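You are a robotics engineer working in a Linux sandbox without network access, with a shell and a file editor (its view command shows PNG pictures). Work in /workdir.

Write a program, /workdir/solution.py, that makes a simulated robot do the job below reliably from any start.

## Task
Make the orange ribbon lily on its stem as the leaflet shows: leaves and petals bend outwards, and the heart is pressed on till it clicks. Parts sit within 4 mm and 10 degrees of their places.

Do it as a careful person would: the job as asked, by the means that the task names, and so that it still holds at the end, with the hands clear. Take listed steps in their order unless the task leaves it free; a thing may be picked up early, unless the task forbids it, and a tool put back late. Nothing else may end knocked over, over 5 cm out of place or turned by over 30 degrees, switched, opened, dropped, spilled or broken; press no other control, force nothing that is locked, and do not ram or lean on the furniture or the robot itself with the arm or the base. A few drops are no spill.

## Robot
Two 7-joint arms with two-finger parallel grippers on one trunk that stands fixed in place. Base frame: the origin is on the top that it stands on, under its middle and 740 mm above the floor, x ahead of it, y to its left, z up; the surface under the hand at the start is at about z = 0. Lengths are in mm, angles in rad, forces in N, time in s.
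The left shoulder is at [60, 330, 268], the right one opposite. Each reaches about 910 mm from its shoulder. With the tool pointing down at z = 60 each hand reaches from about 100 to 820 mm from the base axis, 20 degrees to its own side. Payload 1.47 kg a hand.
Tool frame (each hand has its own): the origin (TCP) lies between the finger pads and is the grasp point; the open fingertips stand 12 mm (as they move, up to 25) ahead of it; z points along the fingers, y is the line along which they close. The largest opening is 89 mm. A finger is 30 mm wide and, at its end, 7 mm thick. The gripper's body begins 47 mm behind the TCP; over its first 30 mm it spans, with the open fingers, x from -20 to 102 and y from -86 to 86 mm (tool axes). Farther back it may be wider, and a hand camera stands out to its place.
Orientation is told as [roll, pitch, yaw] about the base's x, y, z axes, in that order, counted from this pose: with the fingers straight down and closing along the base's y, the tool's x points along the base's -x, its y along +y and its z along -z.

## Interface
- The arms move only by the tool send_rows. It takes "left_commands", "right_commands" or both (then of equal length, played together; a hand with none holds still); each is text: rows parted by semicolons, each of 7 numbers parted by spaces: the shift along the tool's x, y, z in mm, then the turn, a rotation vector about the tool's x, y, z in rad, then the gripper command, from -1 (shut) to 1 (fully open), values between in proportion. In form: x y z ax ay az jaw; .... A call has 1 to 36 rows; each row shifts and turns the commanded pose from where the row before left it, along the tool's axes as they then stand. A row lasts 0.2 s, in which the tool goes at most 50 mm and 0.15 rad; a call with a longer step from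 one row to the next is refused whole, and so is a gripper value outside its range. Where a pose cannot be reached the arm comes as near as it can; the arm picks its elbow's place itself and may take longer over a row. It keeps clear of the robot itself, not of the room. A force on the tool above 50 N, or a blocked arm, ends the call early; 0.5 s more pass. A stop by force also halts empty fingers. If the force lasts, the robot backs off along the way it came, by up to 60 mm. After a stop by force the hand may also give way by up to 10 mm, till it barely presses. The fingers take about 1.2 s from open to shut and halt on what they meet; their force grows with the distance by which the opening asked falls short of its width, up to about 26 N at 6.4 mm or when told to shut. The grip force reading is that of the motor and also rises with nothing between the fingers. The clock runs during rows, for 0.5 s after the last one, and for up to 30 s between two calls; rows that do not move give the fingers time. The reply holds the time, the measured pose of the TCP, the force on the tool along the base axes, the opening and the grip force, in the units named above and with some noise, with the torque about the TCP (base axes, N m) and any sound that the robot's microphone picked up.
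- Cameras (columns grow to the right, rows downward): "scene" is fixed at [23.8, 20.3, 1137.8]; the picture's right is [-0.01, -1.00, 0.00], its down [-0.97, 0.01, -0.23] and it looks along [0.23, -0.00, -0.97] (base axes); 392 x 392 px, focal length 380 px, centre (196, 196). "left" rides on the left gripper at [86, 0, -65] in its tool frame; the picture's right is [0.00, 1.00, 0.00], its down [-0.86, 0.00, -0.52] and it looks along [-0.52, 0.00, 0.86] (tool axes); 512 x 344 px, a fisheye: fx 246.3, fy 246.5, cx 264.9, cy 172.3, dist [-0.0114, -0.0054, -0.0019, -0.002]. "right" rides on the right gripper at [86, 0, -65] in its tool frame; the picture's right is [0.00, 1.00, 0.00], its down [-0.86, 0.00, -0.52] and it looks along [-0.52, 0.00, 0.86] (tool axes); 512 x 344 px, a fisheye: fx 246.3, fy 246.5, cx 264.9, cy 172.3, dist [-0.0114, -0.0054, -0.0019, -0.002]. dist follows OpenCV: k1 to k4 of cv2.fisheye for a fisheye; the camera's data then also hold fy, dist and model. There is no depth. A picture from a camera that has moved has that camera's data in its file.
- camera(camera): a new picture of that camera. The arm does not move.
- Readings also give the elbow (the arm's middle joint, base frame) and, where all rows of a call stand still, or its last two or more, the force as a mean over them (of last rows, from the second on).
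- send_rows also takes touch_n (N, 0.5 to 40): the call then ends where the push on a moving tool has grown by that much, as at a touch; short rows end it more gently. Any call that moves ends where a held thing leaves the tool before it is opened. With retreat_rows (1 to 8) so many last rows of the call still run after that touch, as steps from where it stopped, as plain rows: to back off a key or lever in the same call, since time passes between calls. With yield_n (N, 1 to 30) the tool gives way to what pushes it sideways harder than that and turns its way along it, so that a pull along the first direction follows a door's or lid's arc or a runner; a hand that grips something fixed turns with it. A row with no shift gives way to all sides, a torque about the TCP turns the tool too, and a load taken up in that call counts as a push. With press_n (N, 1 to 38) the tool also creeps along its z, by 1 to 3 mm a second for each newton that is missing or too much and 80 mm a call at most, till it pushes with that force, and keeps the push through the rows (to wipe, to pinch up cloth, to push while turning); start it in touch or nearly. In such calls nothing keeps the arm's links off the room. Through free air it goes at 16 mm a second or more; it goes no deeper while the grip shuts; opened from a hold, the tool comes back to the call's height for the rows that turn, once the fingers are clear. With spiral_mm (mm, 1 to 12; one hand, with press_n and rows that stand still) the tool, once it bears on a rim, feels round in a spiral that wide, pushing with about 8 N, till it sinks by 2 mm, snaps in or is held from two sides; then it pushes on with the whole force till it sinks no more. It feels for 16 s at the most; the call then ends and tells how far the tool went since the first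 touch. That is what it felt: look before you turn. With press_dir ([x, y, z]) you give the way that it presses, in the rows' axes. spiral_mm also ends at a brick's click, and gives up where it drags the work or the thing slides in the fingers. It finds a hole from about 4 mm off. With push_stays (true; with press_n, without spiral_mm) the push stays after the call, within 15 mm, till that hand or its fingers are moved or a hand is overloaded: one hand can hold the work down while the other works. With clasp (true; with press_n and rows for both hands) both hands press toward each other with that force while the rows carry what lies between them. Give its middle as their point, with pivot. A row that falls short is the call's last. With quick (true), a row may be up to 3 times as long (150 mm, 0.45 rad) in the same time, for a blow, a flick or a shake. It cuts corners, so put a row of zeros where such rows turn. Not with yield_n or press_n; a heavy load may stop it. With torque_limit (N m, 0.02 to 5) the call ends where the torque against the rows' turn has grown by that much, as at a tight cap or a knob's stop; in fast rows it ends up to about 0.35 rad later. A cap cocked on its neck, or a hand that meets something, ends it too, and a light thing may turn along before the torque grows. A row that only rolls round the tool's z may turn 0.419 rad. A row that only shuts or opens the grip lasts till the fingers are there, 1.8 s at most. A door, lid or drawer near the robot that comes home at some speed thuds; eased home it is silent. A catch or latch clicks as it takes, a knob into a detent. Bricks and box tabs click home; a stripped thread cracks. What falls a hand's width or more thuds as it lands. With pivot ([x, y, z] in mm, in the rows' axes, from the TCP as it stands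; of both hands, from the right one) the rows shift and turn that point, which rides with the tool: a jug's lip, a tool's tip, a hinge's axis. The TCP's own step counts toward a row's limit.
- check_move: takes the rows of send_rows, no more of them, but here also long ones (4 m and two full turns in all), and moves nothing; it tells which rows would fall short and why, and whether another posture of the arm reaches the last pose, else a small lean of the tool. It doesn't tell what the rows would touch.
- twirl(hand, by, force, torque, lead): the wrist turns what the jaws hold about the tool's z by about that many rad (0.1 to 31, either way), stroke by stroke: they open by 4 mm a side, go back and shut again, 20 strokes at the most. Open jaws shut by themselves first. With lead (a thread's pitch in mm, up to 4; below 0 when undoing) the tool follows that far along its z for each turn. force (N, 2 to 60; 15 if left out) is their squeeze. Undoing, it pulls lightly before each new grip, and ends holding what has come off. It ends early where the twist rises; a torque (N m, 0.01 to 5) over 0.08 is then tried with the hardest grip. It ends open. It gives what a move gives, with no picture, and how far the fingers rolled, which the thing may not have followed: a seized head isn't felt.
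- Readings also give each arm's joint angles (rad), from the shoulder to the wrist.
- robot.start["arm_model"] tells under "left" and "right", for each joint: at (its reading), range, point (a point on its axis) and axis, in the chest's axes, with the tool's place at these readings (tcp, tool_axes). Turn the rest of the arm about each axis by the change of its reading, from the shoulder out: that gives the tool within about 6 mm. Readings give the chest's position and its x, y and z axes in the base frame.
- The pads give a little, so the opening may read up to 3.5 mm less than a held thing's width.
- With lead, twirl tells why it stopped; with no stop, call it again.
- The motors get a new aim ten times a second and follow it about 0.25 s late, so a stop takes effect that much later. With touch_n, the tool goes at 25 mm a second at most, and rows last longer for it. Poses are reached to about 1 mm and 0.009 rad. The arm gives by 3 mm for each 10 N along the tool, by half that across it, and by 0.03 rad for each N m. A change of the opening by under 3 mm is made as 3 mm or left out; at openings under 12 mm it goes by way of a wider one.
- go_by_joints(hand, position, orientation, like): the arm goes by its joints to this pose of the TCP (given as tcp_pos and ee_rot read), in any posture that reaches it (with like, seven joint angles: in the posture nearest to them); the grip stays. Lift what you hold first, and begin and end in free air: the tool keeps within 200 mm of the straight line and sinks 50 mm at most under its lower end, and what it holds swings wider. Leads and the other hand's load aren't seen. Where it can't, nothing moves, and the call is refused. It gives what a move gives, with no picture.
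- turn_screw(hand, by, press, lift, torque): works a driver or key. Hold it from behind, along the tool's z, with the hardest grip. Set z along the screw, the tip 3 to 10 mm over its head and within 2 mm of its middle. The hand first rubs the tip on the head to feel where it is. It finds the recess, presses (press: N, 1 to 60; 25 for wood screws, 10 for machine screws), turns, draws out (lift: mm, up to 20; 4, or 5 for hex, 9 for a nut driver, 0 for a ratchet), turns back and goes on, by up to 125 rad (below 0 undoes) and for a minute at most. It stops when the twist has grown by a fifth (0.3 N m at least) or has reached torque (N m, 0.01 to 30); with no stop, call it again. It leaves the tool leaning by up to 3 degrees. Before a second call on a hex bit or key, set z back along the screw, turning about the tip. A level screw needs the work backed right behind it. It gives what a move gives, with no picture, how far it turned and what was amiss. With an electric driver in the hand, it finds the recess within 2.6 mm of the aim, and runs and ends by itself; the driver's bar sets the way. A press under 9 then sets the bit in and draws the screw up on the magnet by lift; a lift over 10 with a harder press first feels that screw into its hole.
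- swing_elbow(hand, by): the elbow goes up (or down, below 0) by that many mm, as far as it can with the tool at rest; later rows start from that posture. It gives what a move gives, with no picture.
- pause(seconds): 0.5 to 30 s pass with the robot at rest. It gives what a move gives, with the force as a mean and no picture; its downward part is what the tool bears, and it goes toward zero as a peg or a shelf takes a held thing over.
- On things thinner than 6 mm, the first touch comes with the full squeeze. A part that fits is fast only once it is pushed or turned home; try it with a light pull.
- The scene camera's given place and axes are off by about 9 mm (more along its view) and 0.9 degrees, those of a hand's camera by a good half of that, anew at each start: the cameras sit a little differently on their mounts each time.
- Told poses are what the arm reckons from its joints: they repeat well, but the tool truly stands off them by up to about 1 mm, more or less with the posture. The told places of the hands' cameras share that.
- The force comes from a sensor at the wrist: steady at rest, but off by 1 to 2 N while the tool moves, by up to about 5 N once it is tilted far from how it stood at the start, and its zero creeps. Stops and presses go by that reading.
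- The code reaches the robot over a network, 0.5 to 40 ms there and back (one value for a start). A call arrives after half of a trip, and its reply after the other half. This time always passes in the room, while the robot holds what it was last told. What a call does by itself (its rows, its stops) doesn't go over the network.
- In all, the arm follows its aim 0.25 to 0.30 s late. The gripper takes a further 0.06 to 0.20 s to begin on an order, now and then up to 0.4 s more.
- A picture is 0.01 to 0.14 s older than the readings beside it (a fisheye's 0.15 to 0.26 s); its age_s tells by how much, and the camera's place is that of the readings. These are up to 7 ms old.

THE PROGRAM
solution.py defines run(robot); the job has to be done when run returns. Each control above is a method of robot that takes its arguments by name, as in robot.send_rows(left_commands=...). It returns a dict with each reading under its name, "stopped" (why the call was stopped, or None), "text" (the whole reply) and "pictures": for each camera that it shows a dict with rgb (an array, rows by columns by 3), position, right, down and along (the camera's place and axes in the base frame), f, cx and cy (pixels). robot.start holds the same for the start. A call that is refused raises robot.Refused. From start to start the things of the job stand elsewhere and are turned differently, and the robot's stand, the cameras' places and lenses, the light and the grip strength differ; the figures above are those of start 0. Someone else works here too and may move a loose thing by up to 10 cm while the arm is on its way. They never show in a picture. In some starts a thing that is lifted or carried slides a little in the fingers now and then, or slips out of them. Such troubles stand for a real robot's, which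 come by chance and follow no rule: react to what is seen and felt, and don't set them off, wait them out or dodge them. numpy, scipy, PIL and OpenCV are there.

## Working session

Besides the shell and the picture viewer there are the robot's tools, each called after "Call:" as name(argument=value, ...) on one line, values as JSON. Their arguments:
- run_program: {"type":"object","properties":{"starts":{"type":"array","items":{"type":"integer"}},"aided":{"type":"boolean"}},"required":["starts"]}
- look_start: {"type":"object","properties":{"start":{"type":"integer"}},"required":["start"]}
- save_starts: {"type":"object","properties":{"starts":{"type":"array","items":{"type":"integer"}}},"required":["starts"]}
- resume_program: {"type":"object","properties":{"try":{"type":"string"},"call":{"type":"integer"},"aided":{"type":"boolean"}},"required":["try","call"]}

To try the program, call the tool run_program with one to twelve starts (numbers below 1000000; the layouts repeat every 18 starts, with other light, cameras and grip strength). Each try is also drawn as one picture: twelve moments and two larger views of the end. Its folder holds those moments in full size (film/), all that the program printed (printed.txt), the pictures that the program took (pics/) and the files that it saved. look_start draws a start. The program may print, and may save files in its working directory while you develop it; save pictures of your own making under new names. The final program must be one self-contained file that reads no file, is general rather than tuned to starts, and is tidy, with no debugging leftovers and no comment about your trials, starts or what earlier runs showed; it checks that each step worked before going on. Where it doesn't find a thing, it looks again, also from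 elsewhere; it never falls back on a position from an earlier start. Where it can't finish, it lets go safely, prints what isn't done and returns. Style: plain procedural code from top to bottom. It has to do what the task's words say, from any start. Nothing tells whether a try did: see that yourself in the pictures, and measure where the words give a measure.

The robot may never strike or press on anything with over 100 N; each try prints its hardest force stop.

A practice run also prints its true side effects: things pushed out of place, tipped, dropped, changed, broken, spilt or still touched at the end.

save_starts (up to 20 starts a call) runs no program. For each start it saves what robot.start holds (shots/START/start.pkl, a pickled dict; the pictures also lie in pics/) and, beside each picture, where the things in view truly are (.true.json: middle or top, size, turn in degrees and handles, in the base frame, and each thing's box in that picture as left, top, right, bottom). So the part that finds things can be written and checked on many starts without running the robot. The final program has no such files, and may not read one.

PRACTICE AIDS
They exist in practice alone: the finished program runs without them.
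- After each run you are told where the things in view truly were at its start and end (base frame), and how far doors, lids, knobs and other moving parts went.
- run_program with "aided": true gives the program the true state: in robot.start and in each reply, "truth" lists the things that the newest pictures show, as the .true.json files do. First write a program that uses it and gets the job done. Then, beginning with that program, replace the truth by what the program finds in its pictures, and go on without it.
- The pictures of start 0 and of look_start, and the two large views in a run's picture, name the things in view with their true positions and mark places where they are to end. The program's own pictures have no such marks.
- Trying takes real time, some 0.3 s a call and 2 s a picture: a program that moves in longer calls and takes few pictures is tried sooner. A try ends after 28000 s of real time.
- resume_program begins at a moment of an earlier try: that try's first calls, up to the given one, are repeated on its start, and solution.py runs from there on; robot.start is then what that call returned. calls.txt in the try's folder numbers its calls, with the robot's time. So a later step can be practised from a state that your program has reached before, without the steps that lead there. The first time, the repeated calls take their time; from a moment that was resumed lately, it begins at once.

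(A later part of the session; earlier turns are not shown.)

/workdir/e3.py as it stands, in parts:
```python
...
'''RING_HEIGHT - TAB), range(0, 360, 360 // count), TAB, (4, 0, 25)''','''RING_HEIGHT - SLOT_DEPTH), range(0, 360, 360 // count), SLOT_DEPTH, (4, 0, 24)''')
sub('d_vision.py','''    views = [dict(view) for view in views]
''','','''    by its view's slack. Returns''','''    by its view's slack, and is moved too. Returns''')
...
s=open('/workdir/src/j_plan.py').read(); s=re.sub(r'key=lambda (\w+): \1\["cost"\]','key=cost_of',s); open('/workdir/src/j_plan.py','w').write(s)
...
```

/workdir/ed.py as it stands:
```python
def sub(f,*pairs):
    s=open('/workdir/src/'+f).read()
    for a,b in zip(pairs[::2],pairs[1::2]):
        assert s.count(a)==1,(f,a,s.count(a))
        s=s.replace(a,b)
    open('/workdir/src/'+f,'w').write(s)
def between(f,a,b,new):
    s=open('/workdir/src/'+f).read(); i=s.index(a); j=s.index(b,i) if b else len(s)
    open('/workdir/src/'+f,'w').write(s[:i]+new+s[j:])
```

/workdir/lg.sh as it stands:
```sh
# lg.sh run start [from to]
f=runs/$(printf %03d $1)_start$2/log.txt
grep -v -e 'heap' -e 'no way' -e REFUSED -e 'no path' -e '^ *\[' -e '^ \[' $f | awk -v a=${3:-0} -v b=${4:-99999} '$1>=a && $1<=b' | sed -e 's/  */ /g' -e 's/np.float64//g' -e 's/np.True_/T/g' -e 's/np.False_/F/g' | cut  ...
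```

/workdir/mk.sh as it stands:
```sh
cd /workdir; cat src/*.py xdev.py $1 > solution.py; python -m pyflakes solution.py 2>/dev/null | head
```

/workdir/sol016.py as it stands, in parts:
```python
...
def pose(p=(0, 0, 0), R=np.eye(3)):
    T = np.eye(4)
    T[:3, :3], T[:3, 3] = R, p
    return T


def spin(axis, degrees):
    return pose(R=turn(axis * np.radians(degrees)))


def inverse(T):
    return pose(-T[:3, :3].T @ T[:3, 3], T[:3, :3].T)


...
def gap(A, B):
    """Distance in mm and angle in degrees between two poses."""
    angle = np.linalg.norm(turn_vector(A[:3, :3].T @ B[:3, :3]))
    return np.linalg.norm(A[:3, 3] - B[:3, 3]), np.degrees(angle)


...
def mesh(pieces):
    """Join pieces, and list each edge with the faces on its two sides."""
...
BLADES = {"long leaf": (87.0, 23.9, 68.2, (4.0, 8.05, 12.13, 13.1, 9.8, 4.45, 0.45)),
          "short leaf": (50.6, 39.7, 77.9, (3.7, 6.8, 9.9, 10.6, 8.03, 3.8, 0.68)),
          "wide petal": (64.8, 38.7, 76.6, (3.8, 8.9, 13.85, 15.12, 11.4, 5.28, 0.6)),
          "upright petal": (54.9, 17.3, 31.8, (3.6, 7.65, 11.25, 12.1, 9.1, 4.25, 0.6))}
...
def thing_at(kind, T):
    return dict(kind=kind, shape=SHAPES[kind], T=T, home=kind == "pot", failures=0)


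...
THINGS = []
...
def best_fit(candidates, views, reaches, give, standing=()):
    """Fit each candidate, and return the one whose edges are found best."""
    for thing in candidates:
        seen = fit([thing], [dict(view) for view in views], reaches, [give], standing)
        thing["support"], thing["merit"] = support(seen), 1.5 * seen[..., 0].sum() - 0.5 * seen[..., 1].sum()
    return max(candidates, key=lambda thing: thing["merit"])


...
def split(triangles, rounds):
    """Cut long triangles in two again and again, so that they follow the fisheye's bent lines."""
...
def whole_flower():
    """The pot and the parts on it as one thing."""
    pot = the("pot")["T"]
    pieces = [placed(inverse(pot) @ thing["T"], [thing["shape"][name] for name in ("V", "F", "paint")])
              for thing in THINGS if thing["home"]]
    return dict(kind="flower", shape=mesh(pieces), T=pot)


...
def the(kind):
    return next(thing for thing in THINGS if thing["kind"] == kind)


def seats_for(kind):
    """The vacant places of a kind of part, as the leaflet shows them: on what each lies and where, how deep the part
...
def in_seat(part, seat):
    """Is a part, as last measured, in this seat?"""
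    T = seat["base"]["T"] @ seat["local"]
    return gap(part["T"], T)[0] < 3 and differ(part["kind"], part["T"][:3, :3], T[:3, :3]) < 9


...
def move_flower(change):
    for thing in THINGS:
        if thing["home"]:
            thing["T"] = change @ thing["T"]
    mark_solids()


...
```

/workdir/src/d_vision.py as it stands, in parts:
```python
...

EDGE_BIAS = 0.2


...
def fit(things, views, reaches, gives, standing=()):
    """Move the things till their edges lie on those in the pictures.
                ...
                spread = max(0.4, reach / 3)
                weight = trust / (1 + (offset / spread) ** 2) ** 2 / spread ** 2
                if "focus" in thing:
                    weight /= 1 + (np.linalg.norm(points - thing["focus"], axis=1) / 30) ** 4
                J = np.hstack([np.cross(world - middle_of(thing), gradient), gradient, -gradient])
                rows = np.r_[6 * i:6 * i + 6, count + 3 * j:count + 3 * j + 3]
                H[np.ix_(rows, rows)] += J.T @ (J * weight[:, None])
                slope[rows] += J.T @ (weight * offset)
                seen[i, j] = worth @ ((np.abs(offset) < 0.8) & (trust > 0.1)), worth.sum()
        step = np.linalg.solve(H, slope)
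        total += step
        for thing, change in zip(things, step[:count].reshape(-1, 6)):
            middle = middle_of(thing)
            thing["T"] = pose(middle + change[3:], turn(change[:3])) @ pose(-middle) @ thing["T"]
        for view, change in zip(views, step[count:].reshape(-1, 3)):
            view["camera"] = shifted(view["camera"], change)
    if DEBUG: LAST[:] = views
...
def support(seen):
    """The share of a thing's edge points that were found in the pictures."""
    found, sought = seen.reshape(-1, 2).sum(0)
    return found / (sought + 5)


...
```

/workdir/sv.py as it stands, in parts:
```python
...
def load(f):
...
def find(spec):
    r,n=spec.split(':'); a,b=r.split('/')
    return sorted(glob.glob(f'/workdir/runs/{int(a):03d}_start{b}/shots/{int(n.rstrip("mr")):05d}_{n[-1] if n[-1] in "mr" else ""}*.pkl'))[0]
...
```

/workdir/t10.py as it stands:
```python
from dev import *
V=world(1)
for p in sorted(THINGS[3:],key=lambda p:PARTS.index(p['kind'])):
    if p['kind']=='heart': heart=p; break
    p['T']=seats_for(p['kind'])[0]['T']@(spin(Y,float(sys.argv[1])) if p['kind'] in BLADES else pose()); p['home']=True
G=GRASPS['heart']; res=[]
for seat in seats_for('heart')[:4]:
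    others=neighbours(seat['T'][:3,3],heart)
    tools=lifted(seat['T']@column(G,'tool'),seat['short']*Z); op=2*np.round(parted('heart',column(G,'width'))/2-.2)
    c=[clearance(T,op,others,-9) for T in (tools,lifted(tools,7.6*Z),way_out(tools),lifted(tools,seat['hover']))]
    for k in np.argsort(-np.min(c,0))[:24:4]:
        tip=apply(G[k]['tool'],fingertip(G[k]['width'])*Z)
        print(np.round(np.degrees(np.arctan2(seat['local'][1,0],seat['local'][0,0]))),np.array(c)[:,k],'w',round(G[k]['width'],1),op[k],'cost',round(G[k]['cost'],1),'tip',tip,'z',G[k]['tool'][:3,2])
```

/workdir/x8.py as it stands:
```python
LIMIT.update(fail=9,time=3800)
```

View /workdir/v/a.png

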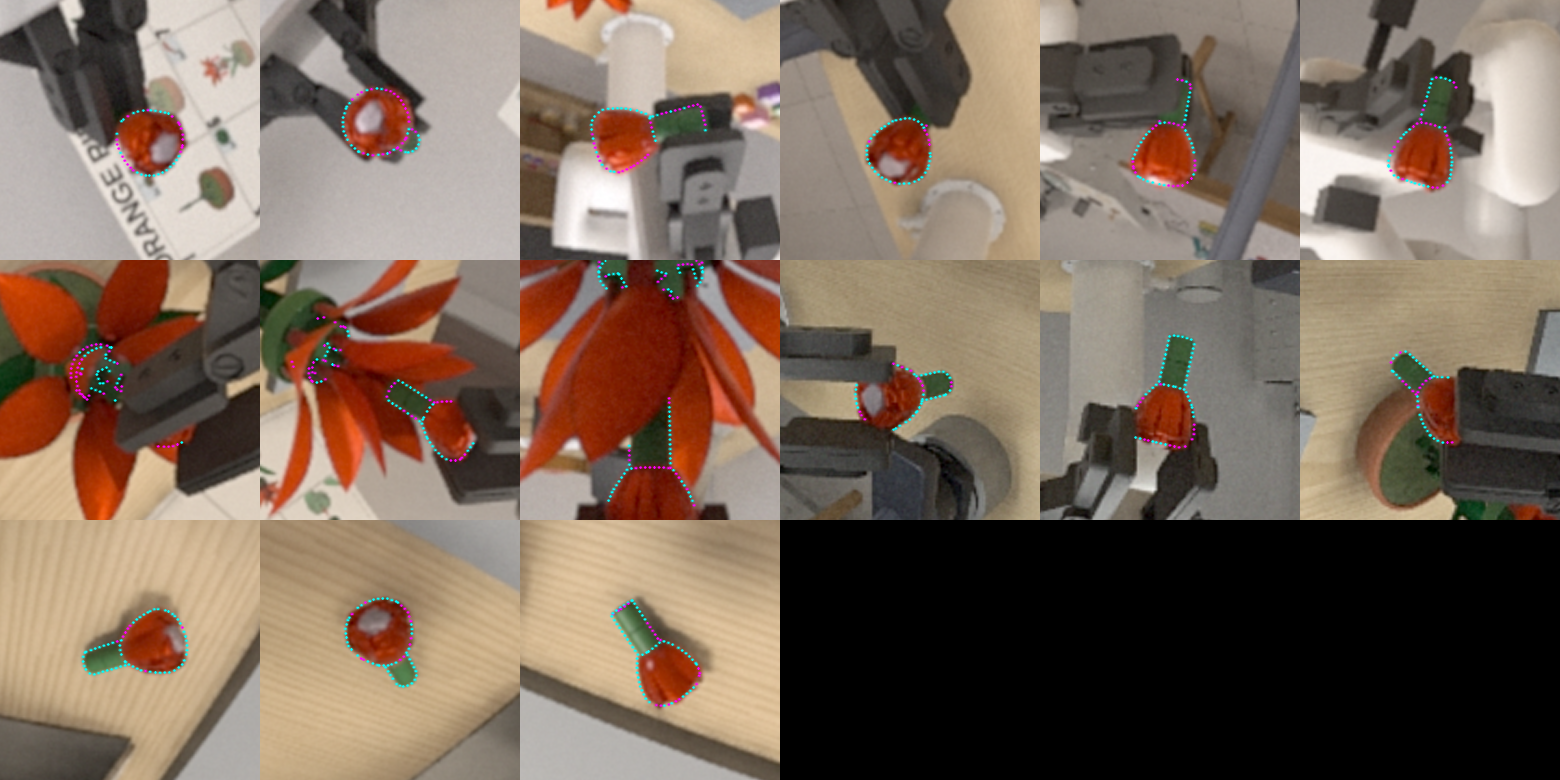

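```bash
cd /workdir; cp sol016.py solution.py; OMP_NUM_THREADS=1 python t10.py 2; for s in 0 2 12 14; do n=$(grep -m1 'PART heart' runs/016_start$s/log.txt | awk '{print $1}'); echo "== $s"; sh lg.sh 16 $s $n 99999 170 | grep -e 'measure' -e feel -e 'no room' -e 'take over' -e released -e sits -e STOPP| head -12; done
```

```text
0.0 [ 2.27  5.51 26.6  18.21] w 23.4 26.0 cost 0.5 tip [11.27 -0.   35.23] z [ 0.41 -0.   -0.91]
0.0 [ 1.81  5.32 19.79 17.8 ] w 23.4 26.0 cost 0.5 tip [10.66  0.   37.54] z [ 0.59  0.   -0.81]
0.0 [ 1.77  5.32 14.27 17.59] w 23.4 26.0 cost 0.5 tip [-9.59  0.   39.67] z [-0.74  0.   -0.67]
0.0 [ 1.47  5.18 29.84 18.83] w 23.4 26.0 cost 0.5 tip [11.38 -0.   32.85] z [ 0.21 -0.   -0.98]
0.0 [ 1.09  5.07 12.   17.59] w 23.4 26.0 cost 0.5 tip [ 8.1   0.   41.53] z [ 0.87  0.   -0.5 ]
0.0 [ 0.52  3.67 29.26 18.77] w 23.4 26.0 cost 0.5 tip [-11.    0.   30.5] z [ 0.  0. -1.]
15.0 [ 1.82  5.04 15.46 18.12] w 23.4 26.0 cost 0.5 tip [10.66 -0.   37.54] z [ 0.59 -0.   -0.81]
15.0 [ 1.82  5.03 16.1  17.83] w 23.4 26.0 cost 0.5 tip [-10.66   0.    37.54] z [-0.59  0.   -0.81]
15.0 [ 0.17  2.87 11.2  14.59] w 23.4 26.0 cost 0.3 tip [-9.19  0.   32.76] z [-0.59  0.   -0.81]
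15.0 [ 0.12  5.   23.23 18.17] w 23.4 26.0 cost 0.5 tip [11.27  0.   35.23] z [ 0.41  0.   -0.91]
15.0 [ 0.    0.   18.1  11.93] w 23.4 26.0 cost 0.3 tip [ 5.6  -0.   26.18] z [-0.21  0.   -0.98]
15.0 [ 0.    0.   13.36  8.03] w 23.4 26.0 cost 0.5 tip [-8.83  0.   26.29] z [ 0.41 -0.   -0.91]
30.0 [ 1.89  4.91 14.31 19.35] w 23.4 26.0 cost 0.5 tip [10.66 -0.   37.54] z [ 0.59 -0.   -0.81]
30.0 [ 1.86  4.86  8.82 19.64] w 23.4 26.0 cost 0.5 tip [ 9.59  0.   39.67] z [ 0.74  0.   -0.67]
30.0 [ 0.    0.   25.76 18.16] w 23.4 26.0 cost 0.5 tip [-11.38   0.    32.85] z [-0.21  0.   -0.98]
30.0 [ 0.    0.   25.42 12.62] w 23.4 26.0 cost 0.5 tip [-11.    0.   30.5] z [-0.  0. -1.]
30.0 [ 0.    0.   16.6   9.07] w 23.4 26.0 cost 0.3 tip [-5.6   0.   26.18] z [ 0.21 -0.   -0.98]
30.0 [ 0.    0.   22.   15.34] w 23.4 26.0 cost 0.3 tip [-8.09  0.   29.09] z [-0.21  0.   -0.98]
45.0 [ 1.61  6.23 12.81 22.67] w 23.4 26.0 cost 0.5 tip [-9.59  0.   39.67] z [-0.74  0.   -0.67]
45.0 [ 1.46  6.09 15.33 22.19] w 23.4 26.0 cost 0.5 tip [-10.66   0.    37.54] z [-0.59  0.   -0.81]
45.0 [ 0.37  3.12 11.58 17.81] w 23.4 26.0 cost 0.3 tip [-9.19  0.   32.76] z [-0.59  0.   -0.81]
45.0 [ 0.    0.03 14.82 11.98] w 23.4 26.0 cost 0.4 tip [ 1.76 -0.   31.07] z [ 0.59 -0.   -0.81]
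45.0 [ 0.    0.    9.78 17.15] w 23.4 26.0 cost 0.3 tip [ 8.7  -0.   36.56] z [ 0.87 -0.   -0.5 ]
45.0 [ 0.    0.   10.23  6.34] w 23.4 26.0 cost 0.3 tip [-0.23  0.   24.28] z [ 0.74 -0.   -0.67]
== 0
 1887 2974 measure 0.74 0.7 [ 0. 49. 0. 94.] part [ 0.52 0.27 -0.49] 1.5 seat [-0.21 -0.06 0.43] 0.6
 1887 2974 sits True [ 0.66 -0.46 -0.92] [-0.02 -0.36 0.86]
 1933 3051 take over 16.1 ((8.8), (23.4), array([ 0.22, -0.82, -0.52]))
 1945 3063 released [-0.85 -0.91 -0.66] 18.5
 1971 3104 measure 0.81 0.43 [ 56. 54. 73. 67. 76. 121.] part [ 0.13 -0.18 -0.06] 3.8 seat [ 0.55 -0.3 -0.36] 1.0
 1985 3123 feel 0 0 0 12 -0.1 -0.1 10.1 -0.2 0.1 0.1|-0.2 -0.3 2.3 -0.0 -0.1 1.0|-0.3 0.3 1.2 0.1 -0.2 2.1|-0.3 0.5 0.4 0.2 -0.1 3.5
 1987 3128 released [ 0.03 -0.05 0.29] 26.0
 1990 3131 measure 0.5 0.49 [ 14. 17. 63. 107.] part [-0.01 -0.43 -0.04] 2.0 seat [-0.04 -0.91 -0.04] 0.5
 1990 3131 sits False [-0.42 -0.21 0. ] [ 1.38 -1.11 -0.68]
 2002 3144 measure 0.48 0.55 [24. 36. 23. 85. 96. 66.] part [0.05 0.22 0.28] 0.5 seat [-0.54 0.14 0.54] 0.8
 2002 3144 sits True [-0.37 0.47 -0.26] [-0.28 -0.49 1.09]
== 2
 1730 2901 measure 0.74 0.56 [ 60. 49. 72. 100.] part [ 1.04 -0.82 0.58] 3.2 seat [ 0.11 -0.16 0.63] 0.8
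 1730 2901 sits True [-1.11 -0.26 -0.04] [-0.94 2.82 -1.79]
 1783 3001 take over 9.9 ((7.2), (23.4), array([-0.1 , -0.68, -0.73]))
 1795 3013 released [-0.96 0.07 0.39] 13.1
 1818 3043 measure 0.73 0.41 [ 34. 32. 71. 100. 98. 134.] part [ 0.66 -1.74 0.67] 2.2 seat [-0.55 0.33 -0.07] 0.5
 1857 3097 measure 0.69 0.38 [ 0. 56. 68. 61. 69. 131.] part [-0.26 0.36 0.55] 1.5 seat [-0.55 -0.21 -0.41] 0.3
 1893 3148 measure 0.76 0.45 [ 34. 27. 66. 95. 99. 135.] part [ 0.22 -0.64 -0.48] 1.6 seat [-0.32 0.02 -0.21] 0.3
 1911 3167 feel 0 0 0 11 0.1 -0.1 10.5 0.0 0.1 -0.2|0.4 -0.1 2.5 0.2 0.2 1.7|0.1 -0.3 1.1 0.1 0.0 2.8
 1913 3171 released [ 0.17 0.02 -0.02] 25.9
 1916 3174 measure 0.34 0.53 [ 0. 22. 0. 118.] part [-0.52 -0.13 -1.22] 1.2 seat [-0.14 0.12 0.18] 0.4
 1916 3174 sits False [ 0.18 0.02 -0.18] [ 0.03 0.19 -0.39]
 1931 3190 measure 0.39 0.43 [ 34. 20. 31. 103. 89. 98.] part [0.17 0.24 0.11] 0.6 seat [0.08 0.29 0.69] 0.3
== 12
 1728 2736 measure 0.79 0.59 [52. 45. 68. 92.] part [ 0.3 -0.93 0.86] 2.9 seat [ 0.09 -0.62 0.38] 0.3
 1728 2736 sits True [-0.34 -0.15 0.47] [-0.17 2.67 -1.02]
 1780 2834 take over 9.9 ((6.3), (23.4), array([ 0.15, -0.85, -0.51]))
 1791 2847 released [-2.34 0.36 -0.55] 13.2
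 1812 2873 measure 0.75 0.49 [ 64. 52. 72. 68. 96. 126.] part [ 0.27 -0.69 0.83] 0.9 seat [-0.35 -0.11 -0.23] 0.6
 1830 2894 feel 0 0 0 12 -0.2 0.1 10.9 -0.3 -0.0 -0.1|-0.1 0.3 2.3 -0.3 -0.0 0.9|-0.2 0.3 2.0 -0.0 0.1 2.4|0.1 0.5 1.0 -0.2 -0.3 3.7
 1832 2898 released [-0.09 0.03 0.09] 26.0
 1835 2901 measure 0.34 0.5 [ 0. 22. 0. 112.] part [ 0.05 0.24 -0.15] 0.6 seat [-0.34 -0.01 -0.1 ] 0.1
 1835 2901 sits False [0.06 0.33 0.1 ] [-0.07 -0.05 0.06]
 1851 2919 measure 0.34 0.53 [ 33. 18. 27. 108. 86. 98.] part [ 0.77 0.33 -0.53] 2.3 seat [ 0.3 -0.02 0.71] 0.3
 1851 2919 sits False [-0.07 -0.3 -0.71] [ 0.26 -0. -0.1 ]
== 14
 1602 2611 measure 0.71 0.64 [ 0. 54. 0. 107.] part [ 0.6 -0.92 0.27] 2.2 seat [-0.2 -0.13 0.35] 0.4
 1602 2611 sits True [-1.13 0.02 -0.09] [-0.46 2.01 0.5 ]
 1652 2713 take over 10.1 ((8.7), (23.4), array([ 0.17, -0.92, -0.35]))
 1684 2784 take over 10.1 ((10.5), (23.4), array([ 0.28, -0.93, -0.23]))
 1700 2804 released [ 0.32 0.71 -2.18] 13.3
 1724 2838 measure 0.6 0.54 [ 40. 6. 122. 116. 113. 163.] part [1.44 1.18 0.72] 9.0 seat [ 0.37 -1.41 0.73] 0.9
 1724 2845 measure 0.67 0.54 [ 40. 6. 127. 114. 121. 165.] part [-0.3 0.08 -0.01] 2.0 seat [ 0.25 -0.16 0.2 ] 0.4
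 1750 2872 feel 0 0 0 14 0.3 -0.2 10.2 -0.0 0.2 -0.1|-0.0 0.3 3.5 1.4 -0.7 0.5|0.6 -0.1 3.7 -1.3 0.9 -0.2|-0.1 0.4 3.4 1.3 -0.6 -0.1|-0.1 0.4 1.3 0.3 -0.2 0.9|-0.1 0.4 0.
 1752 2876 released [-0.08 -0.11 0.05] 25.5
 1755 2879 measure 0.49 0.63 [ 0. 22. 0. 120.] part [ 0.2 0.25 -0.22] 1.3 seat [-0.21 0.07 -0.32] 0.5
 1755 2879 sits False [-0.37 -0.27 0.11] [-1.32 0.67 0.74]
 1770 2891 measure 0.4 0.54 [36. 41. 24. 94. 67. 91.] part [ 0.1 -0.36 0.21] 1.0 seat [-0.16 0.02 -1.06] 0.7
```

```bash
cd /workdir; cat > /tmp/a.py <<'E'
import re,glob,collections,numpy as np
S=collections.defaultdict(list)
for f in sorted(glob.glob('/workdir/runs/016_start*/log.txt')):
    kind=None; L=open(f).read().split('\n'); last=None; feels=0
    for l in L:
        m=re.search(r'PART (.*?) \[',l)
        if m: kind=m.group(1)
        m=re.search(r'measure (\S+) (\S+)',l)
        if m: last=(float(m.group(1)),float(m.group(2))); feels=0
        if ' feel ' in l: feels+=1
        if 'before release' in l: S[kind].append((*last,feels)); last=None
        if ' follow ' in l: S[kind].append((*(last or (0,0)),0)); last=None
for k,v in S.items():
    v=np.array(v); print(k,len(v),'feels',dict(collections.Counter(v[:,2].astype(int).tolist())),'part med',np.median(v[v[:,2]>0,0]),'seat med',np.median(v[v[:,2]>0,1]))
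    print('   aborted',v[v[:,2]==0,:2].tolist()); print('   multi',v[v[:,2]>1].tolist())
E
python /tmp/a.py; cat src/h_sight.py | sed -n 1,50p
```

```text
long leaf 22 feels {0: 2, 1: 19, 2: 1} part med 0.77 seat med 0.79
   aborted [[0.79, 0.78], [0.0, 0.0]]
   multi [[0.6, 0.78, 2.0]]
short leaf 19 feels {1: 16, 2: 3} part med 0.75 seat med 0.77
   aborted []
   multi [[0.75, 0.8, 2.0], [0.63, 0.74, 2.0], [0.78, 0.8, 2.0]]
large ring 9 feels {1: 9} part med 0.74 seat med 0.72
   aborted []
   multi []
small ring 10 feels {0: 1, 3: 2, 2: 1, 1: 6} part med 0.66 seat med 0.71
   aborted [[0.54, 0.45]]
   multi [[0.66, 0.7, 3.0], [0.63, 0.68, 2.0], [0.69, 0.77, 3.0]]
wide petal 54 feels {1: 43, 2: 2, 0: 8, 3: 1} part med 0.77 seat med 0.67
   aborted [[0.79, 0.46], [0.87, 0.62], [0.89, 0.67], [0.95, 0.73], [0.82, 0.73], [0.72, 0.66], [0.77, 0.63], [0.41, 0.68]]
   multi [[0.65, 0.79, 2.0], [0.83, 0.63, 2.0], [0.74, 0.71, 3.0]]
upright petal 43 feels {1: 26, 0: 14, 9: 1, 2: 1, 3: 1} part med 0.82 seat med 0.64
   aborted [[0.78, 0.41], [0.78, 0.4], [0.77, 0.4], [0.5, 0.58], [0.53, 0.4], [0.0, 0.0], [0.31, 0.61], [0.27, 0.62], [0.24, 0.61], [0.26, 0.57], [0.76, 0.37], [0.79, 0.41], [0.79, 0.38], [0.73, 0.37]]
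   multi [[0.6, 0.61, 9.0], [0.82, 0.43, 2.0], [0.79, 0.6, 3.0]]
heart 17 feels {1: 4, 0: 13} part med 0.755 seat med 0.47
   aborted [[0.66, 0.45], [0.75, 0.44], [0.66, 0.47], [0.65, 0.48], [0.76, 0.53], [0.67, 0.53], [0.73, 0.41], [0.69, 0.38], [0.81, 0.58], [0.71, 0.46], [0.68, 0.46], [0.55, 0.66], [0.66, 0.51]]
   multi []


# ---------------------------------------------------------------- taking pictures, and calibrating the cameras

def told_camera(picture):
    return frame(picture["position"], picture["along"], picture["right"])


def gripper_triangles(tool, opening, grow=0.5):
    pieces = [box(low - grow, high + grow) for low, high in gripper_boxes(opening)]
    return np.concatenate([apply(tool, V)[F] for V, F, _ in pieces])


def settle(view):
    """Work out where the camera and its gripper were, by the calibration as it stands."""
    state = STATE[view["hand"]]
    view["camera"] = shifted(view["told"] @ state["error"], state["shift"])
    view["tool"] = view["camera"] @ inverse(mount(view["hand"]))
    view["cover"] = np.concatenate([gripper_triangles(view["tool"], view["opening"])[:12 * 9], view["other gripper"]])
    rows, columns = np.indices(view["rgb"].shape[:2])
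    coloured = (view["paint"][..., RED] > 0.5) | (view["paint"][..., GREEN] > 0.9)
    view["open"] = inside_picture(view, np.dstack([columns, rows])) & (coloured | ~silhouette(view, view["cover"], 2))


def look(hand):
    picture = STATE["robot"].camera(camera=hand)["pictures"][hand]
    rgb = picture["rgb"].astype(np.float32)
    view = dict(hand=hand, rgb=rgb, paint=paints(rgb), told=told_camera(picture), slack=0.25,
                opening=reading(hand, "opening"), lens=np.r_[picture["dist"][::-1], 1],
                focal=np.array([picture["f"], picture["fy"]]), centre=np.array([picture["cx"], picture["cy"]]))
    view["other gripper"] = gripper_triangles(tool_now(other(hand)), reading(other(hand), "opening"), 1.0)
    settle(view)
    return view


def features(view):
    bright = (cv2.GaussianBlur(view["rgb"].max(2), (0, 0), 1.5) > 62).astype(np.uint8)
    square = np.ones((13, 13), np.uint8)
    mask = cv2.erode(cv2.morphologyEx(bright, cv2.MORPH_CLOSE, square), square)
    sift = cv2.SIFT_create(contrastThreshold=0.01, enable_precise_upscale=True)
    spots, codes = sift.detectAndCompute(cv2.cvtColor(view["rgb"].astype(np.uint8), cv2.COLOR_RGB2GRAY), mask)
    keep = [k for k, spot in enumerate(spots) if spot.size < 7]
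    ways = rays(view, [spots[k].pt for k in keep])
    return ways, np.sqrt(codes[keep] / codes[keep].sum(1, keepdims=True))


def matched_rays(views):
    """Pairs of views, and pairs of rays of theirs that look at the same spot."""
    found = [features(view) for view in views]
    pairs, ways = [], []
```

```bash
cd /workdir; python - <<'E'
from ed import *
sub('d_vision.py','seen[i, j] = worth @ ((np.abs(offset) < 0.8) & (trust > 0.1)), worth.sum()',
 'seen[i, j] = worth @ ((np.abs(offset) < (FRINGES if thing["kind"] == "heart" else 0.8)) & (trust > 0.1)), worth.sum()',
 'EDGE_BIAS = 0.2\n','# In pixels: how far outside a painted edge it seems to lie, and how far the fringes of the heart stray from its mesh.\nEDGE_BIAS, FRINGES = 0.2, 1.4\n')
E
sh mk.sh x8.py; cat > t14.py <<'E'
from sv import *
import re
def cases(start):
    out=[]; prev=None
    for l in open(f'runs/016_start{start}/log.txt'):
        m=re.match(r' *(\d+) +\d+ +(measure|sits) (\S+)',l)
        if m and m.group(2)=='sits': out.append((int(m.group(1)),m.group(3)))
    return out
for start in map(int,sys.argv[1:]):
    for n,ok in cases(start):
        views,things,standing,_=load(find(f'16/{start}:{n}m')); part,base=things
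        base.pop('focus',None)
        THINGS[:]=[t for t in standing+[base] if t['home']]
        flower=whole_flower()
        fs=support(fit([flower],views,(5,3,2,1.5),[(0.2,0.2,2,3,3,1)],[part]))
        d=(flower['T']-the('pot')['T'])[:3,3]; move_flower(flower['T']@inverse(the('pot')['T']))
        seats=sorted(seats_for(part['kind']),key=lambda s:sum(gap(s['T'],part['T'])))
        res=[]
        for k,seat in enumerate(seats[:3 if part['kind'] in BLADES else 1]):
            vs=[dict(v,slack=.3) for v in views]
            c=[thing_at(part['kind'],seat['T']@pose(5*Z)@spin(Y,a)@pose(-5*Z)) for a in ((0,4) if part['kind'] in BLADES else (0,))]
            b=best_fit(c,vs,(4,3,2,1.5),(4,4,4,1,1,2),THINGS+([part] if k else []))
            n_=(1.5*b['support']-.5); 
            res.append(f"{b['support']:.2f}/{b['merit']:.0f}/{'in' if in_seat(b,seat) else 'OUT'}")
        print(start,n,part['kind'],ok,len(views),f'flower {fs:.2f}',d.round(1),*res,flush=True)
E
export OMP_NUM_THREADS=1 OPENBLAS_NUM_THREADS=1; (python t14.py 0 6 7 > o1 &  python t14.py 1 2 9 > o2; wait); cat o1 o2 | cut -c1-110
```

```text
0 283 long leaf True 2 flower 0.79 [-0.   0.1 -0.1] 0.88/278/in 0.08/-88/in
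0 349 long leaf False 2 flower 0.82 [ 0.1 -0.3  0.1] 0.74/151/in
0 365 long leaf True 3 flower 0.81 [-0.1 -0.  -0.1] 0.86/366/in
0 486 short leaf False 2 flower 0.76 [ 0.4  0.  -0. ] 0.60/42/in 0.36/3/in
0 502 short leaf True 3 flower 0.82 [0.1 0.  0.1] 0.76/206/in 0.17/-66/in
0 564 short leaf True 2 flower 0.80 [-0.  -0.1  0.1] 0.79/112/in
0 682 large ring True 2 flower 0.84 [-0.1  0.5 -0.1] 0.79/238/in
0 837 small ring False 2 flower 0.80 [-0.8 -0.1  0.3] 0.55/84/in
0 854 small ring True 3 flower 0.81 [ 0.4 -0.1 -1.2] 0.70/268/in
0 928 wide petal True 2 flower 0.77 [ 0.8  0.8 -0. ] 0.86/209/in 0.11/-92/in 0.11/-84/in
0 1013 wide petal True 2 flower 0.73 [-0.1 -0.3  0.1] 0.91/138/in 0.08/-48/in 0.06/-48/in
0 1086 wide petal False 2 flower 0.65 [ 0.3 -0.  -0.4] 0.83/239/in 0.08/-96/in 0.15/-151/in
0 1101 wide petal True 3 flower 0.83 [-0.2 -0.4 -0.2] 0.84/332/in 0.09/-102/in 0.18/-85/in
0 1259 wide petal True 2 flower 0.72 [-0.6  0.7  0.1] 0.87/136/in 0.10/-58/in 0.11/-34/in
0 1357 wide petal True 2 flower 0.78 [ 1.  -0.5  0.3] 0.87/66/in 0.22/-8/in
0 1514 wide petal True 2 flower 0.59 [ 1.2 -2.  -0.2] 0.92/142/in
0 1623 upright petal True 2 flower 0.62 [-0.7  0.3 -0.2] 0.85/91/in 0.20/-23/in 0.28/-3/in
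0 1744 upright petal True 2 flower 0.53 [ 0.5 -0.2 -0. ] 0.91/71/in 0.19/-23/in 0.27/-2/in
0 1808 upright petal True 2 flower 0.61 [ 0.4 -0.4  0.2] 0.75/76/in 0.18/-24/in
0 1887 upright petal True 2 flower 0.62 [-0.5 -0.1 -0.3] 0.78/37/in
0 1990 heart False 2 flower 0.61 [ 0.1 -0.3  0.1] 0.64/20/in
0 2002 heart True 3 flower 0.62 [-0.4  0.9 -0.5] 0.63/42/in
6 179 long leaf True 2 flower 0.82 [-0.2  0.2 -0.1] 0.82/210/in 0.14/-72/in
6 252 long leaf False 2 flower 0.82 [ 0.  -0.4  0. ] 0.74/150/in
6 266 long leaf True 3 flower 0.80 [ 0.  -0.  -0.1] 0.89/409/in
6 382 short leaf False 2 flower 0.81 [ 0.4  0.2 -0.1] 0.60/72/in 0.21/-19/in
6 396 short leaf True 3 flower 0.80 [-0.1 -0.  -0.2] 0.75/183/in 0.22/-48/in
6 466 short leaf True 2 flower 0.81 [-0.  -0.1  0.2] 0.83/112/in
6 559 large ring True 2 flower 0.82 [-0.   0.1 -0.2] 0.81/397/in
6 645 small ring False 2 flower 0.83 [ 0.7 -0.1  0.2] 0.47/56/in
6 658 small ring False 3 flower 0.67 [ 0.   0.3 -0.9] 0.74/264/in
7 194 long leaf True 2 flower 0.85 [ 0.2 -0.6 -0.1] 0.76/167/in 0.15/-80/in
7 261 long leaf True 2 flower 0.77 [0.3 0.3 0.1] 0.80/180/in
7 334 short leaf True 2 flower 0.69 [ 0.3  0.2 -0. ] 0.75/73/in 0.11/-32/in
7 395 short leaf True 2 flower 0.69 [-0.  -0.1 -0.3] 0.79/114/in
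7 492 large ring True 2 flower 0.75 [ 0.  1. -0.] 0.81/271/in
7 606 small ring False 2 flower 0.73 [-0.   0.2 -0.1] 0.51/66/in
7 620 small ring True 3 flower 0.70 [-0.   0.6 -1.1] 0.77/305/in
7 712 wide petal True 2 flower 0.61 [0.1 1.  0.2] 0.92/118/in 0.13/-40/in 0.12/-41/in
7 827 wide petal True 2 flower 0.68 [-0.7  0.7  0. ] 0.89/222/in 0.14/-92/in 0.16/-73/in
7 907 wide petal True 2 flower 0.77 [0.  1.1 0.4] 0.94/126/in 0.16/-31/in 0.07/-48/in
7 975 wide petal True 2 flower 0.62 [-0.8 -0.3  0.3] 0.93/136/in 0.13/-63/in 0.06/-86/in
7 1114 wide petal False 2 flower 0.76 [ 0.3  0.3 -0. ] 0.77/81/in 0.02/-37/in
7 1131 wide petal True 3 flower 0.71 [0.2 0.9 0.9] 0.92/319/in 0.15/-98/in
7 1442 wide petal True 2 flower 0.58 [ 0.9 -0.6 -0. ] 0.95/162/in
7 1601 upright petal False 2 flower 0.72 [-0.7  0.3 -0.8] 0.81/124/in 0.23/-25/in 0.19/-25/in
7 1614 upright petal True 3 flower 0.58 [-1.5 -0.4 -1.9] 0.78/144/in 0.24/-21/in 0.35/8/in
7 1821 upright petal True 2 flower 0.68 [-0.4 -0.2 -0.5] 0.86/118/in 0.24/-17/in 0.22/-17/in
7 1887 upright petal True 2 flower 0.74 [-0.9  0.8  0.5] 0.82/99/in 0.28/-7/in
7 1956 upright petal True 2 flower 0.56 [ 0.   0.1 -0.4] 0.78/66/in
1 182 long leaf True 2 flower 0.79 [0.3 0.2 0.1] 0.83/206/in 0.10/-96/in
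1 251 long leaf True 2 flower 0.79 [ 0.1 -0.3  0.1] 0.83/76/in
1 342 short leaf True 2 flower 0.75 [-0.7 -0.1 -0.2] 0.75/99/in 0.12/-62/in
1 411 short leaf True 2 flower 0.68 [ 0.1 -0.   0.1] 0.84/130/in
1 502 large ring True 2 flower 0.74 [-0.2  0.5  0.2] 0.65/191/in
1 603 small ring False 2 flower 0.70 [ 0.6 -0.2 -0.1] 0.51/76/in
1 617 small ring True 3 flower 0.71 [ 0.5 -0.  -0.9] 0.65/258/in
1 694 wide petal True 2 flower 0.65 [-0.3  1.6 -0.1] 0.83/178/in 0.16/-80/in 0.08/-124/in
1 775 wide petal True 2 flower 0.63 [ 0.1  0.9 -0.1] 0.93/106/in 0.06/-72/in 0.05/-64/in
1 844 wide petal True 2 flower 0.63 [-0.   2.3  0.3] 0.74/94/in 0.12/-40/in 0.06/-54/in
1 918 wide petal True 2 flower 0.43 [ 0.6  0.  -0.3] 0.88/130/in 0.08/-89/in 0.06/-93/in
1 991 wide petal True 2 flower 0.50 [-0.3  0.2  0.3] 0.91/134/in 0.04/-99/in
1 1068 wide petal True 2 flower 0.71 [-0.1  1.3  0.2] 0.87/86/in
1 1178 upright petal True 2 flower 0.66 [-0.4  0.6 -0.4] 0.71/47/in 0.32/0/in 0.23/-7/in
1 1435 upright petal True 2 flower 0.63 [-0.1  1.2 -0.8] 0.91/74/in 0.29/-1/in 0.26/-10/in
1 1502 upright petal True 2 flower 0.59 [ 0.2 -0.8 -0.4] 0.63/64/in 0.25/-13/in
1 1776 upright petal False 2 flower 0.58 [0.7 1.  0. ] 0.47/18/in
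1 1789 upright petal True 3 flower 0.57 [ 1.4  1.  -0.4] 0.71/119/in
2 208 long leaf True 2 flower 0.80 [ 0.2  0.  -0. ] 0.86/214/in 0.14/-88/in
2 284 long leaf True 2 flower 0.75 [-0.2  0.1 -0.1] 0.74/178/in
2 393 short leaf True 2 flower 0.78 [-0.1  0.4 -0. ] 0.77/141/in 0.20/-34/in
2 462 short leaf True 2 flower 0.74 [-0.2  0.1 -0. ] 0.78/108/in
2 562 large ring True 2 flower 0.69 [-0.  -0.1 -0.3] 0.60/238/in
2 646 small ring False 2 flower 0.75 [-0.4  0.3  0. ] 0.57/92/in
2 659 small ring True 3 flower 0.73 [ 0.2  0.4 -1. ] 0.68/281/in
2 730 wide petal True 2 flower 0.71 [ 0.6  0.8 -0. ] 0.85/202/in 0.08/-110/in 0.11/-80/in
2 800 wide petal True 2 flower 0.56 [ 0.2 -0.4 -0.2] 0.90/193/in 0.09/-98/in 0.12/-100/in
2 887 wide petal True 2 flower 0.68 [-0.1 -0.5 -0.3] 0.79/224/in 0.09/-82/in 0.07/-128/in
2 952 wide petal True 2 flower 0.66 [-0.1  0.8  0.1] 0.78/153/in 0.06/-165/in 0.20/-57/in
2 1070 wide petal True 2 flower 0.70 [-0.2  0.2 -0.2] 0.87/84/in 0.08/-32/in
2 1137 wide petal True 2 flower 0.68 [0.2 0.6 0.1] 0.79/156/in
2 1238 upright petal True 2 flower 0.47 [-0.  -0.   0.3] 0.70/83/in 0.08/-32/in 0.00/0/in
2 1545 upright petal True 2 flower 0.65 [0.5 0.5 0.2] 0.85/107/in 0.15/-29/in 0.22/-26/in
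2 1617 upright petal True 2 flower 0.62 [0.6 0.4 0.1] 0.79/86/in 0.21/-20/in
2 1730 upright petal True 2 flower 0.60 [ 0.8 -0.3  0.2] 0.79/79/in
2 1916 heart False 2 flower 0.53 [ 0.9 -0.3 -0.4] 0.54/11/in
2 1931 heart False 3 flower 0.55 [ 0.2 -0.   0.3] 0.61/39/in
9 185 long leaf True 2 flower 0.79 [-0.1 -0.  -0.2] 0.83/88/in 0.10/-15/in
9 252 long leaf True 2 flower 0.75 [-0. -0. -0.] 0.72/152/in
9 369 short leaf True 2 flower 0.76 [-0.1  0.  -0.1] 0.76/54/in 0.11/-27/in
9 664 short leaf True 2 flower 0.69 [-0.1 -0.  -0.2] 0.82/80/in
9 751 large ring True 2 flower 0.70 [-0.1  0.1 -0.6] 0.84/427/in
9 838 small ring True 2 flower 0.70 [0.1 0.1 0.1] 0.64/188/in
9 933 wide petal True 2 flower 0.65 [-0.5 -0.1 -0. ] 0.90/194/in 0.10/-116/in 0.17/-78/in
9 1003 wide petal True 2 flower 0.71 [ 0.7  0.3 -0.1] 0.86/210/in 0.15/-71/in 0.14/-70/in
9 1150 wide petal True 2 flower 0.73 [-0.9 -0.1 -0.4] 0.90/101/in 0.11/-36/in 0.10/-39/in
9 1212 wide petal True 2 flower 0.77 [-0.4 -0.5  0. ] 0.76/176/in 0.13/-34/in 0.14/-63/in
9 1316 wide petal True 2 flower 0.70 [0.6 0.1 0.6] 0.89/177/in 0.15/-46/in
9 1575 wide petal True 2 flower 0.55 [-1.6 -1.5  0. ] 0.87/140/in
9 1692 upright petal True 2 flower 0.58 [-0.3 -0.6 -0.4] 0.73/56/in 0.33/2/in 0.15/-20/in
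9 1808 upright petal True 2 flower 0.71 [ 0.  -0.5  0. ] 0.74/48/in 0.35/5/in 0.27/-5/in
9 1896 upright petal True 2 flower 0.62 [ 0.   0.6 -0. ] 0.67/33/in 0.16/-16/in
9 2019 upright petal True 2 flower 0.54 [ 0.3 -0.2 -0.1] 0.87/78/in
```

```bash
cd /workdir; for s in 0 1 2 5 6 7 9 12 14; do awk -v s=$s '/PART /{k=$4" "$5} k~/ring/ && /sits|before release/{print s,k,$0}' runs/016_start$s/log.txt | sed 's/  */ /g' | cut -c1-130; done; sh lg.sh 16 6 600 660 330 | tail -9
```

```text
0 large ring 678 1225 before release [ 0. -0.17 -0.33] [0.52 0.57 3.82] 45.5
0 large ring 682 1228 sits True [ 0.24 -0.03 -0.58] [-0.12 -0.11 0.18]
0 small ring 833 1462 before release [ 0.69 0.58 -0.32] [-1. 1.12 4.73] 28.4
0 small ring 837 1465 sits False [-0.3 -0.39 -0.42] [ 0.09 -0.01 1.11]
0 small ring 854 1481 sits True [-0.15 -0.06 -0.8 ] [0.14 0.2 0.72]
1 large ring 498 960 before release [0.51 0.01 0.24] [-0.79 0.11 2.92] 45.6
1 large ring 502 963 sits True [1.1 0.5 0.31] [ 0.34 -1.14 -0.45]
1 small ring 599 1090 before release [-0.14 0.61 -0.81] [-0.62 0.79 2.89] 28.3
1 small ring 603 1095 sits False [ 0.57 -1.12 -0.04] [-2.03 -0.97 0.4 ]
1 small ring 617 1110 sits True [-0.28 -0.08 -0.48] [-0.36 1.2 0.51]
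2 large ring 558 1065 before release [ 0.18 0.09 -0.29] [-1.02 1.06 5.02] 45.4
2 large ring 562 1069 sits True [-0.07 0.04 -0.85] [ 0.24 -0.61 -0.37]
2 small ring 642 1168 before release [ 0.03 -0.27 -0.18] [-0.66 0.32 3.47] 28.5
2 small ring 646 1172 sits False [ 0.77 0.21 -0.34] [ 0.25 -1.62 -1.33]
2 small ring 659 1191 sits True [ 0.17 -0.24 -0.82] [-0.25 -0.28 -1.05]
5 large ring 563 1119 before release [ 0.44 -0.03 -0.59] [-1.69 0.87 4.75] 45.6
5 large ring 567 1123 sits True [-0.12 -0.16 -0.07] [ 0.19 -0.19 -0.67]
5 small ring 641 1240 before release [-0.5 0.24 0.17] [-0.44 -0.14 2.64] 28.4
5 small ring 645 1244 sits False [0.12 0.43 0.35] [-0.02 -0. -0. ]
5 small ring 658 1259 sits True [-0.09 -0.41 0.92] [0.27 0.28 0.76]
6 large ring 555 997 before release [ 0.24 0.17 -0.56] [-0.83 0.82 4.27] 45.5
6 large ring 559 1000 sits True [-0.13 0.49 0.15] [ 0.18 0.04 -0.57]
6 small ring 641 1096 before release [0.03 0.32 0.14] [-1.05 -0.72 2.82] 28.4
6 small ring 645 1099 sits False [ 0.16 -0.97 0.08] [-0.22 0.49 0.95]
6 small ring 658 1115 sits False [-0.47 1.12 1.19] [0. 0.02 0.01]
7 large ring 488 965 before release [ 0.06 -0.07 0.26] [-0.57 0.94 2.86] 45.6
7 large ring 492 968 sits True [-0.66 0.26 0.05] [ 0.22 0.81 -0.07]
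7 small ring 602 1135 before release [ 0.19 1.56 -1.23] [-1.44 0.46 4.33] 28.3
7 small ring 606 1138 sits False [-0.56 0.22 0.44] [0.8 0.64 0.72]
7 small ring 620 1159 sits True [-0.12 0.19 -0.44] [0.73 0.06 0.18]
9 large ring 747 1446 before release [ 0.18 -0.28 -0.37] [-0.16 0.21 2.72] 45.6
9 large ring 751 1449 sits True [-0.11 -0.01 -0.56] [-0.04 0.34 -0.37]
9 small ring 834 1561 before release [ 0.16 -0.17 -0.04] [-1.13 0.22 4.37] 28.3
9 small ring 838 1564 sits True [-0.06 0.12 -0.25] [-0.05 0.32 -0.56]
12 large ring 580 1096 before release [0.12 0.51 0.05] [-0.7 0.33 2.66] 45.6
12 large ring 584 1099 sits True [ 0.42 0.15 -0.33] [ 0.31 -0.43 0.69]
12 small ring 665 1233 before release [ 0.37 -0.26 -0.03] [-0.21 0.44 2.63] 28.4
12 small ring 669 1236 sits False [-0.82 -0.02 0.14] [0.18 1.3 0.12]
12 small ring 684 1255 sits True [-0.06 -0.27 -0.07] [-2.3 -0.14 -1.91]
14 large ring 528 1053 before release [0.25 0.13 0.07] [-0.38 0.31 2.96] 45.5
14 large ring 532 1056 sits True [ 0.32 0.07 -0.86] [-0.08 0.12 -0.28]
14 small ring 643 1239 before release [ 0.48 -0.65 -0.58] [-0.36 1.08 3.01] 29.0
14 small ring 647 1242 sits False [-0.12 0.14 -0.98] [-0.07 0.71 -1.01]
14 small ring 662 1263 sits True [-0.22 0.15 -0.27] [ 0.65 0.46 -1.18]
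 602 1069 measure 0.63 0.74 [134. 30. 296. 742. 785. 585.] part [-1.14 -0.29 -0.27] 0.6 seat [-0.31 -0.84 0.79] 0.1
 641 1096 feel 0 0 0 28 0.2 0.1 25.1 0.1 0.1 -0.1|0.3 0.1 0.1 -0.7 0.4 1.5|0.3 0.1 0.1 -1.1 0.7 2.8
 641 1096 before release [0.03 0.32 0.14] [-1.05 -0.72 2.82] 28.4
 642 1097 released [-0.26 -0.01 0.63] 32.8
 645 1099 measure 0.55 0.76 [ 0. 261. 0. 514.] part [ 0.39 -0.08 0.64] 1.1 seat [-0.56 0.19 0.56] 0.0
 645 1099 sits False [ 0.16 -0.97 0.08] [-0.22 0.49 0.95]
 658 1115 measure 0.43 0.7 [150. 126. 136. 750. 853. 824.] part [ 0.95 0.71 -1.1 ] 3.3 seat [ 1.21 -0.04 -1.19] 0.0
 658 1115 sits False [-0.47 1.12 1.19] [0. 0.02 0.01]
 658 1115 PART small ring [ 333.74 -131. 154.89] 1
```

```bash
cd /workdir; for s in 0 1 2 4 5 6 7 9 12 14; do awk -v s=$s '/ refit /{v=($5=="heart")?$6:$7; if($4=="heart")v=$5; else v=$6; if(v<0.65) print s,$0}' runs/016_start$s/log.txt | sed 's/  */ /g' | cut -c1-110; done
```

```text
0 737 1355 refit small ring 0.63 [0.73 1.92] [292.36 79.39 186.67]
0 1148 1945 refit wide petal 0.28 [ 41.49 113.3 ] [428.98 -53.47 215.28]
0 1170 1985 refit wide petal 0.23 [38.28 64.91] [ 286.08 -199.66 146.65]
1 1551 2555 refit upright petal 0.57 [0.93 3.25] [342.63 -21.43 204.5 ]
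1 1597 2660 refit upright petal 0.58 [0.68 1.74] [343.88 -18.72 208.07]
1 1642 2740 refit upright petal 0.61 [0.92 0.97] [297.78 -39.6 207.95]
1 1747 2903 refit upright petal 0.64 [0.96 0.78] [344.55 -21.95 206.36]
1 1835 3036 refit heart 0.59 [2.96 6.92] [444.42 29.2 375.16]
1 1847 3060 refit heart 0.55 [ 2.03 11.52] [364.34 148.69 295.68]
1 1861 3093 refit heart 0.54 [ 3.12 10.52] [364.69 29.07 375.49]
1 1987 3287 refit heart 0.56 [2.7 6.94] [434.01 32.5 390.11]
1 2148 3523 refit heart 0.58 [2.32 3.31] [440.92 90.04 375.32]
1 2161 3543 refit heart 0.54 [2.79 2.17] [361.79 88.67 374.93]
1 2353 3872 refit heart 0.6 [ 1.61 10.86] [358.55 149.26 297.87]
2 254 686 refit long leaf 0.63 [0.28 1.43] [384.05 -8.06 111.7 ]
2 1289 2178 refit upright petal 0.3 [18.03 96.36] [189.16 -30.24 137.55]
2 1311 2222 refit upright petal 0.53 [29.16 41.29] [414.04 75.99 209.18]
2 1347 2281 refit upright petal 0.35 [ 35.68 142.85] [407.53 51.94 214. ]
2 1392 2372 refit upright petal 0.37 [ 9.44 20.02] [371.08 71.3 207.44]
2 1437 2455 refit upright petal 0.39 [ 6.87 11.81] [411.7 61.97 204.76]
2 1655 2794 refit upright petal 0.42 [ 6.89 24.96] [440.46 36.71 392.42]
2 1946 3219 refit heart 0.46 [3.2 7.74] [388.79 52.06 182.58]
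4 661 1540 refit short leaf 0.6 [0.83 4.63] [505.99 -73.24 2.74]
5 606 1208 refit small ring 0.59 [0.03 0.24] [324.45 69.75 186.51]
5 1012 1808 refit wide petal 0.0 [30.69 48.01] [416.75 186.93 21.52]
6 670 1186 refit small ring 0.58 [1.67 1.43] [ 335.26 -131.06 154.83]
6 762 1372 refit small ring 0.51 [183.71 166.96] [ 130.35 -855.34 15.86]
6 857 1553 refit small ring 0.35 [ 6.26 159.28] [ 639.88 -235.14 195.75]
7 1144 1932 refit wide petal 0.06 [ 88.39 103.78] [381.36 212.11 50.26]
7 2168 3894 refit heart 0.62 [ 0.8 19.04] [380.4 112.54 215.63]
9 548 1145 refit short leaf 0.54 [ 7.41 20.31] [455.17 -87.05 131.89]
9 566 1189 refit short leaf 0.5 [ 5.61 18.35] [453.62 -90.17 130.86]
9 583 1221 refit short leaf 0.5 [14.58 39.61] [213.7 -23.72 145.54]
9 1332 2254 refit wide petal 0.06 [55.83 94.67] [474.38 -92.08 23.45]
9 1494 2458 refit wide petal 0.57 [6.39 6.71] [384.48 102.69 185.58]
12 1865 2946 refit heart 0.49 [ 3.76 10.28] [318.94 92.59 183.28]
14 1066 1840 refit wide petal 0.58 [ 72.43 151.64] [329.23 -15.86 349.31]
14 1782 2918 refit heart 0.53 [2.52 3.45] [318.63 19.13 183.13]
```

```bash
cd /workdir; python sv.py 80 260 16/0:1148r 16/2:1289r 16/2:1311r 16/2:1347r 16/2:1392r 16/2:1655r 16/9:548r 16/14:1066r; sh lg.sh 16 2 1240 1440 150 | grep -v -e above -e rack
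```

```text
 1252 2103 refit upright petal 0.82 [4.95 4.9 ] [461.81 -55.03 10.27]
 1252 2111 plan ('right', False, (34.2), (7.1), array([-0.34, -0.02, -0.94]))
 1258 2122 still there upright petal 0.88 [73. 78.] [ 0.54 0.02 -0.67]
 1262 2124 touched 0.5 [1.79 0.49 2.38]
 1263 2125 at grasp [-0.79 -0.48 0.54] [0.52 0.09 0.17] 14.4 15.0
 1264 2127 gripped [2.75 0.82 0.25] 3.8 7.1 25.7
 1265 2129 holding right 3.8 None
 1289 2178 refit upright petal 0.3 [18.03 96.36] [189.16 -30.24 137.55]
 1289 2178 holding right 3.5 10.1
 1301 2196 still there flower 0.94 [82. 82.] [-0.93 -0.67 0.74]
 1311 2213 measure 0.31 0.61 [ 70. 71. 8. 139. 44. 0.] part [-0.58 -0.27 -0.08] 5.0 seat [ 0.97 -0.26 -0.32] 0.6
 1311 2222 refit upright petal 0.53 [29.16 41.29] [414.04 75.99 209.18]
 1331 2249 follow ((0.71), array([-0.54, 0.9 , -1.16]), (1.196552151122711))
 1331 2249 holding right 3.5 10.9
 1337 2257 still there flower 0.95 [87. 87.] [-0.69 -1.04 1.38]
 1347 2271 measure 0.27 0.62 [ 76. 71. 4. 139. 55. 0.] part [0.33 1.31 0.4 ] 6.6 seat [-0.26 -0.67 0.41] 0.4
 1347 2281 refit upright petal 0.35 [ 35.68 142.85] [407.53 51.94 214. ]
 1369 2321 follow ((0.71), array([ 0.07, 0.56, -0.55]), (179.91955321858285))
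 1369 2322 holding right 3.5 8.7
 1382 2340 still there flower 0.53 [53. 95.] [0.61 0.44 1.35]
 1392 2364 measure 0.24 0.61 [ 69. 87. 3. 130. 106. 0.] part [-0.61 0.02 -1.35] 1.7 seat [0.04 0.12 1.13] 1.1
 1392 2372 refit upright petal 0.37 [ 9.44 20.02] [371.08 71.3 207.44]
 1413 2409 follow ((0.69), array([-0.31, 0.15, -0.92]), (178.1522607890445))
 1413 2410 holding right 3.5 10.6
 1426 2432 still there flower 0.62 [54. 82.] [-0.22 0.94 -1.26]
 1437 2446 measure 0.26 0.57 [ 66. 74. 5. 131. 54. 0.] part [-1.44 0.28 -0.51] 5.8 seat [-0.03 -0.85 0.11] 0.4
 1437 2455 refit upright petal 0.39 [ 6.87 11.81] [411.7 61.97 204.76]
```

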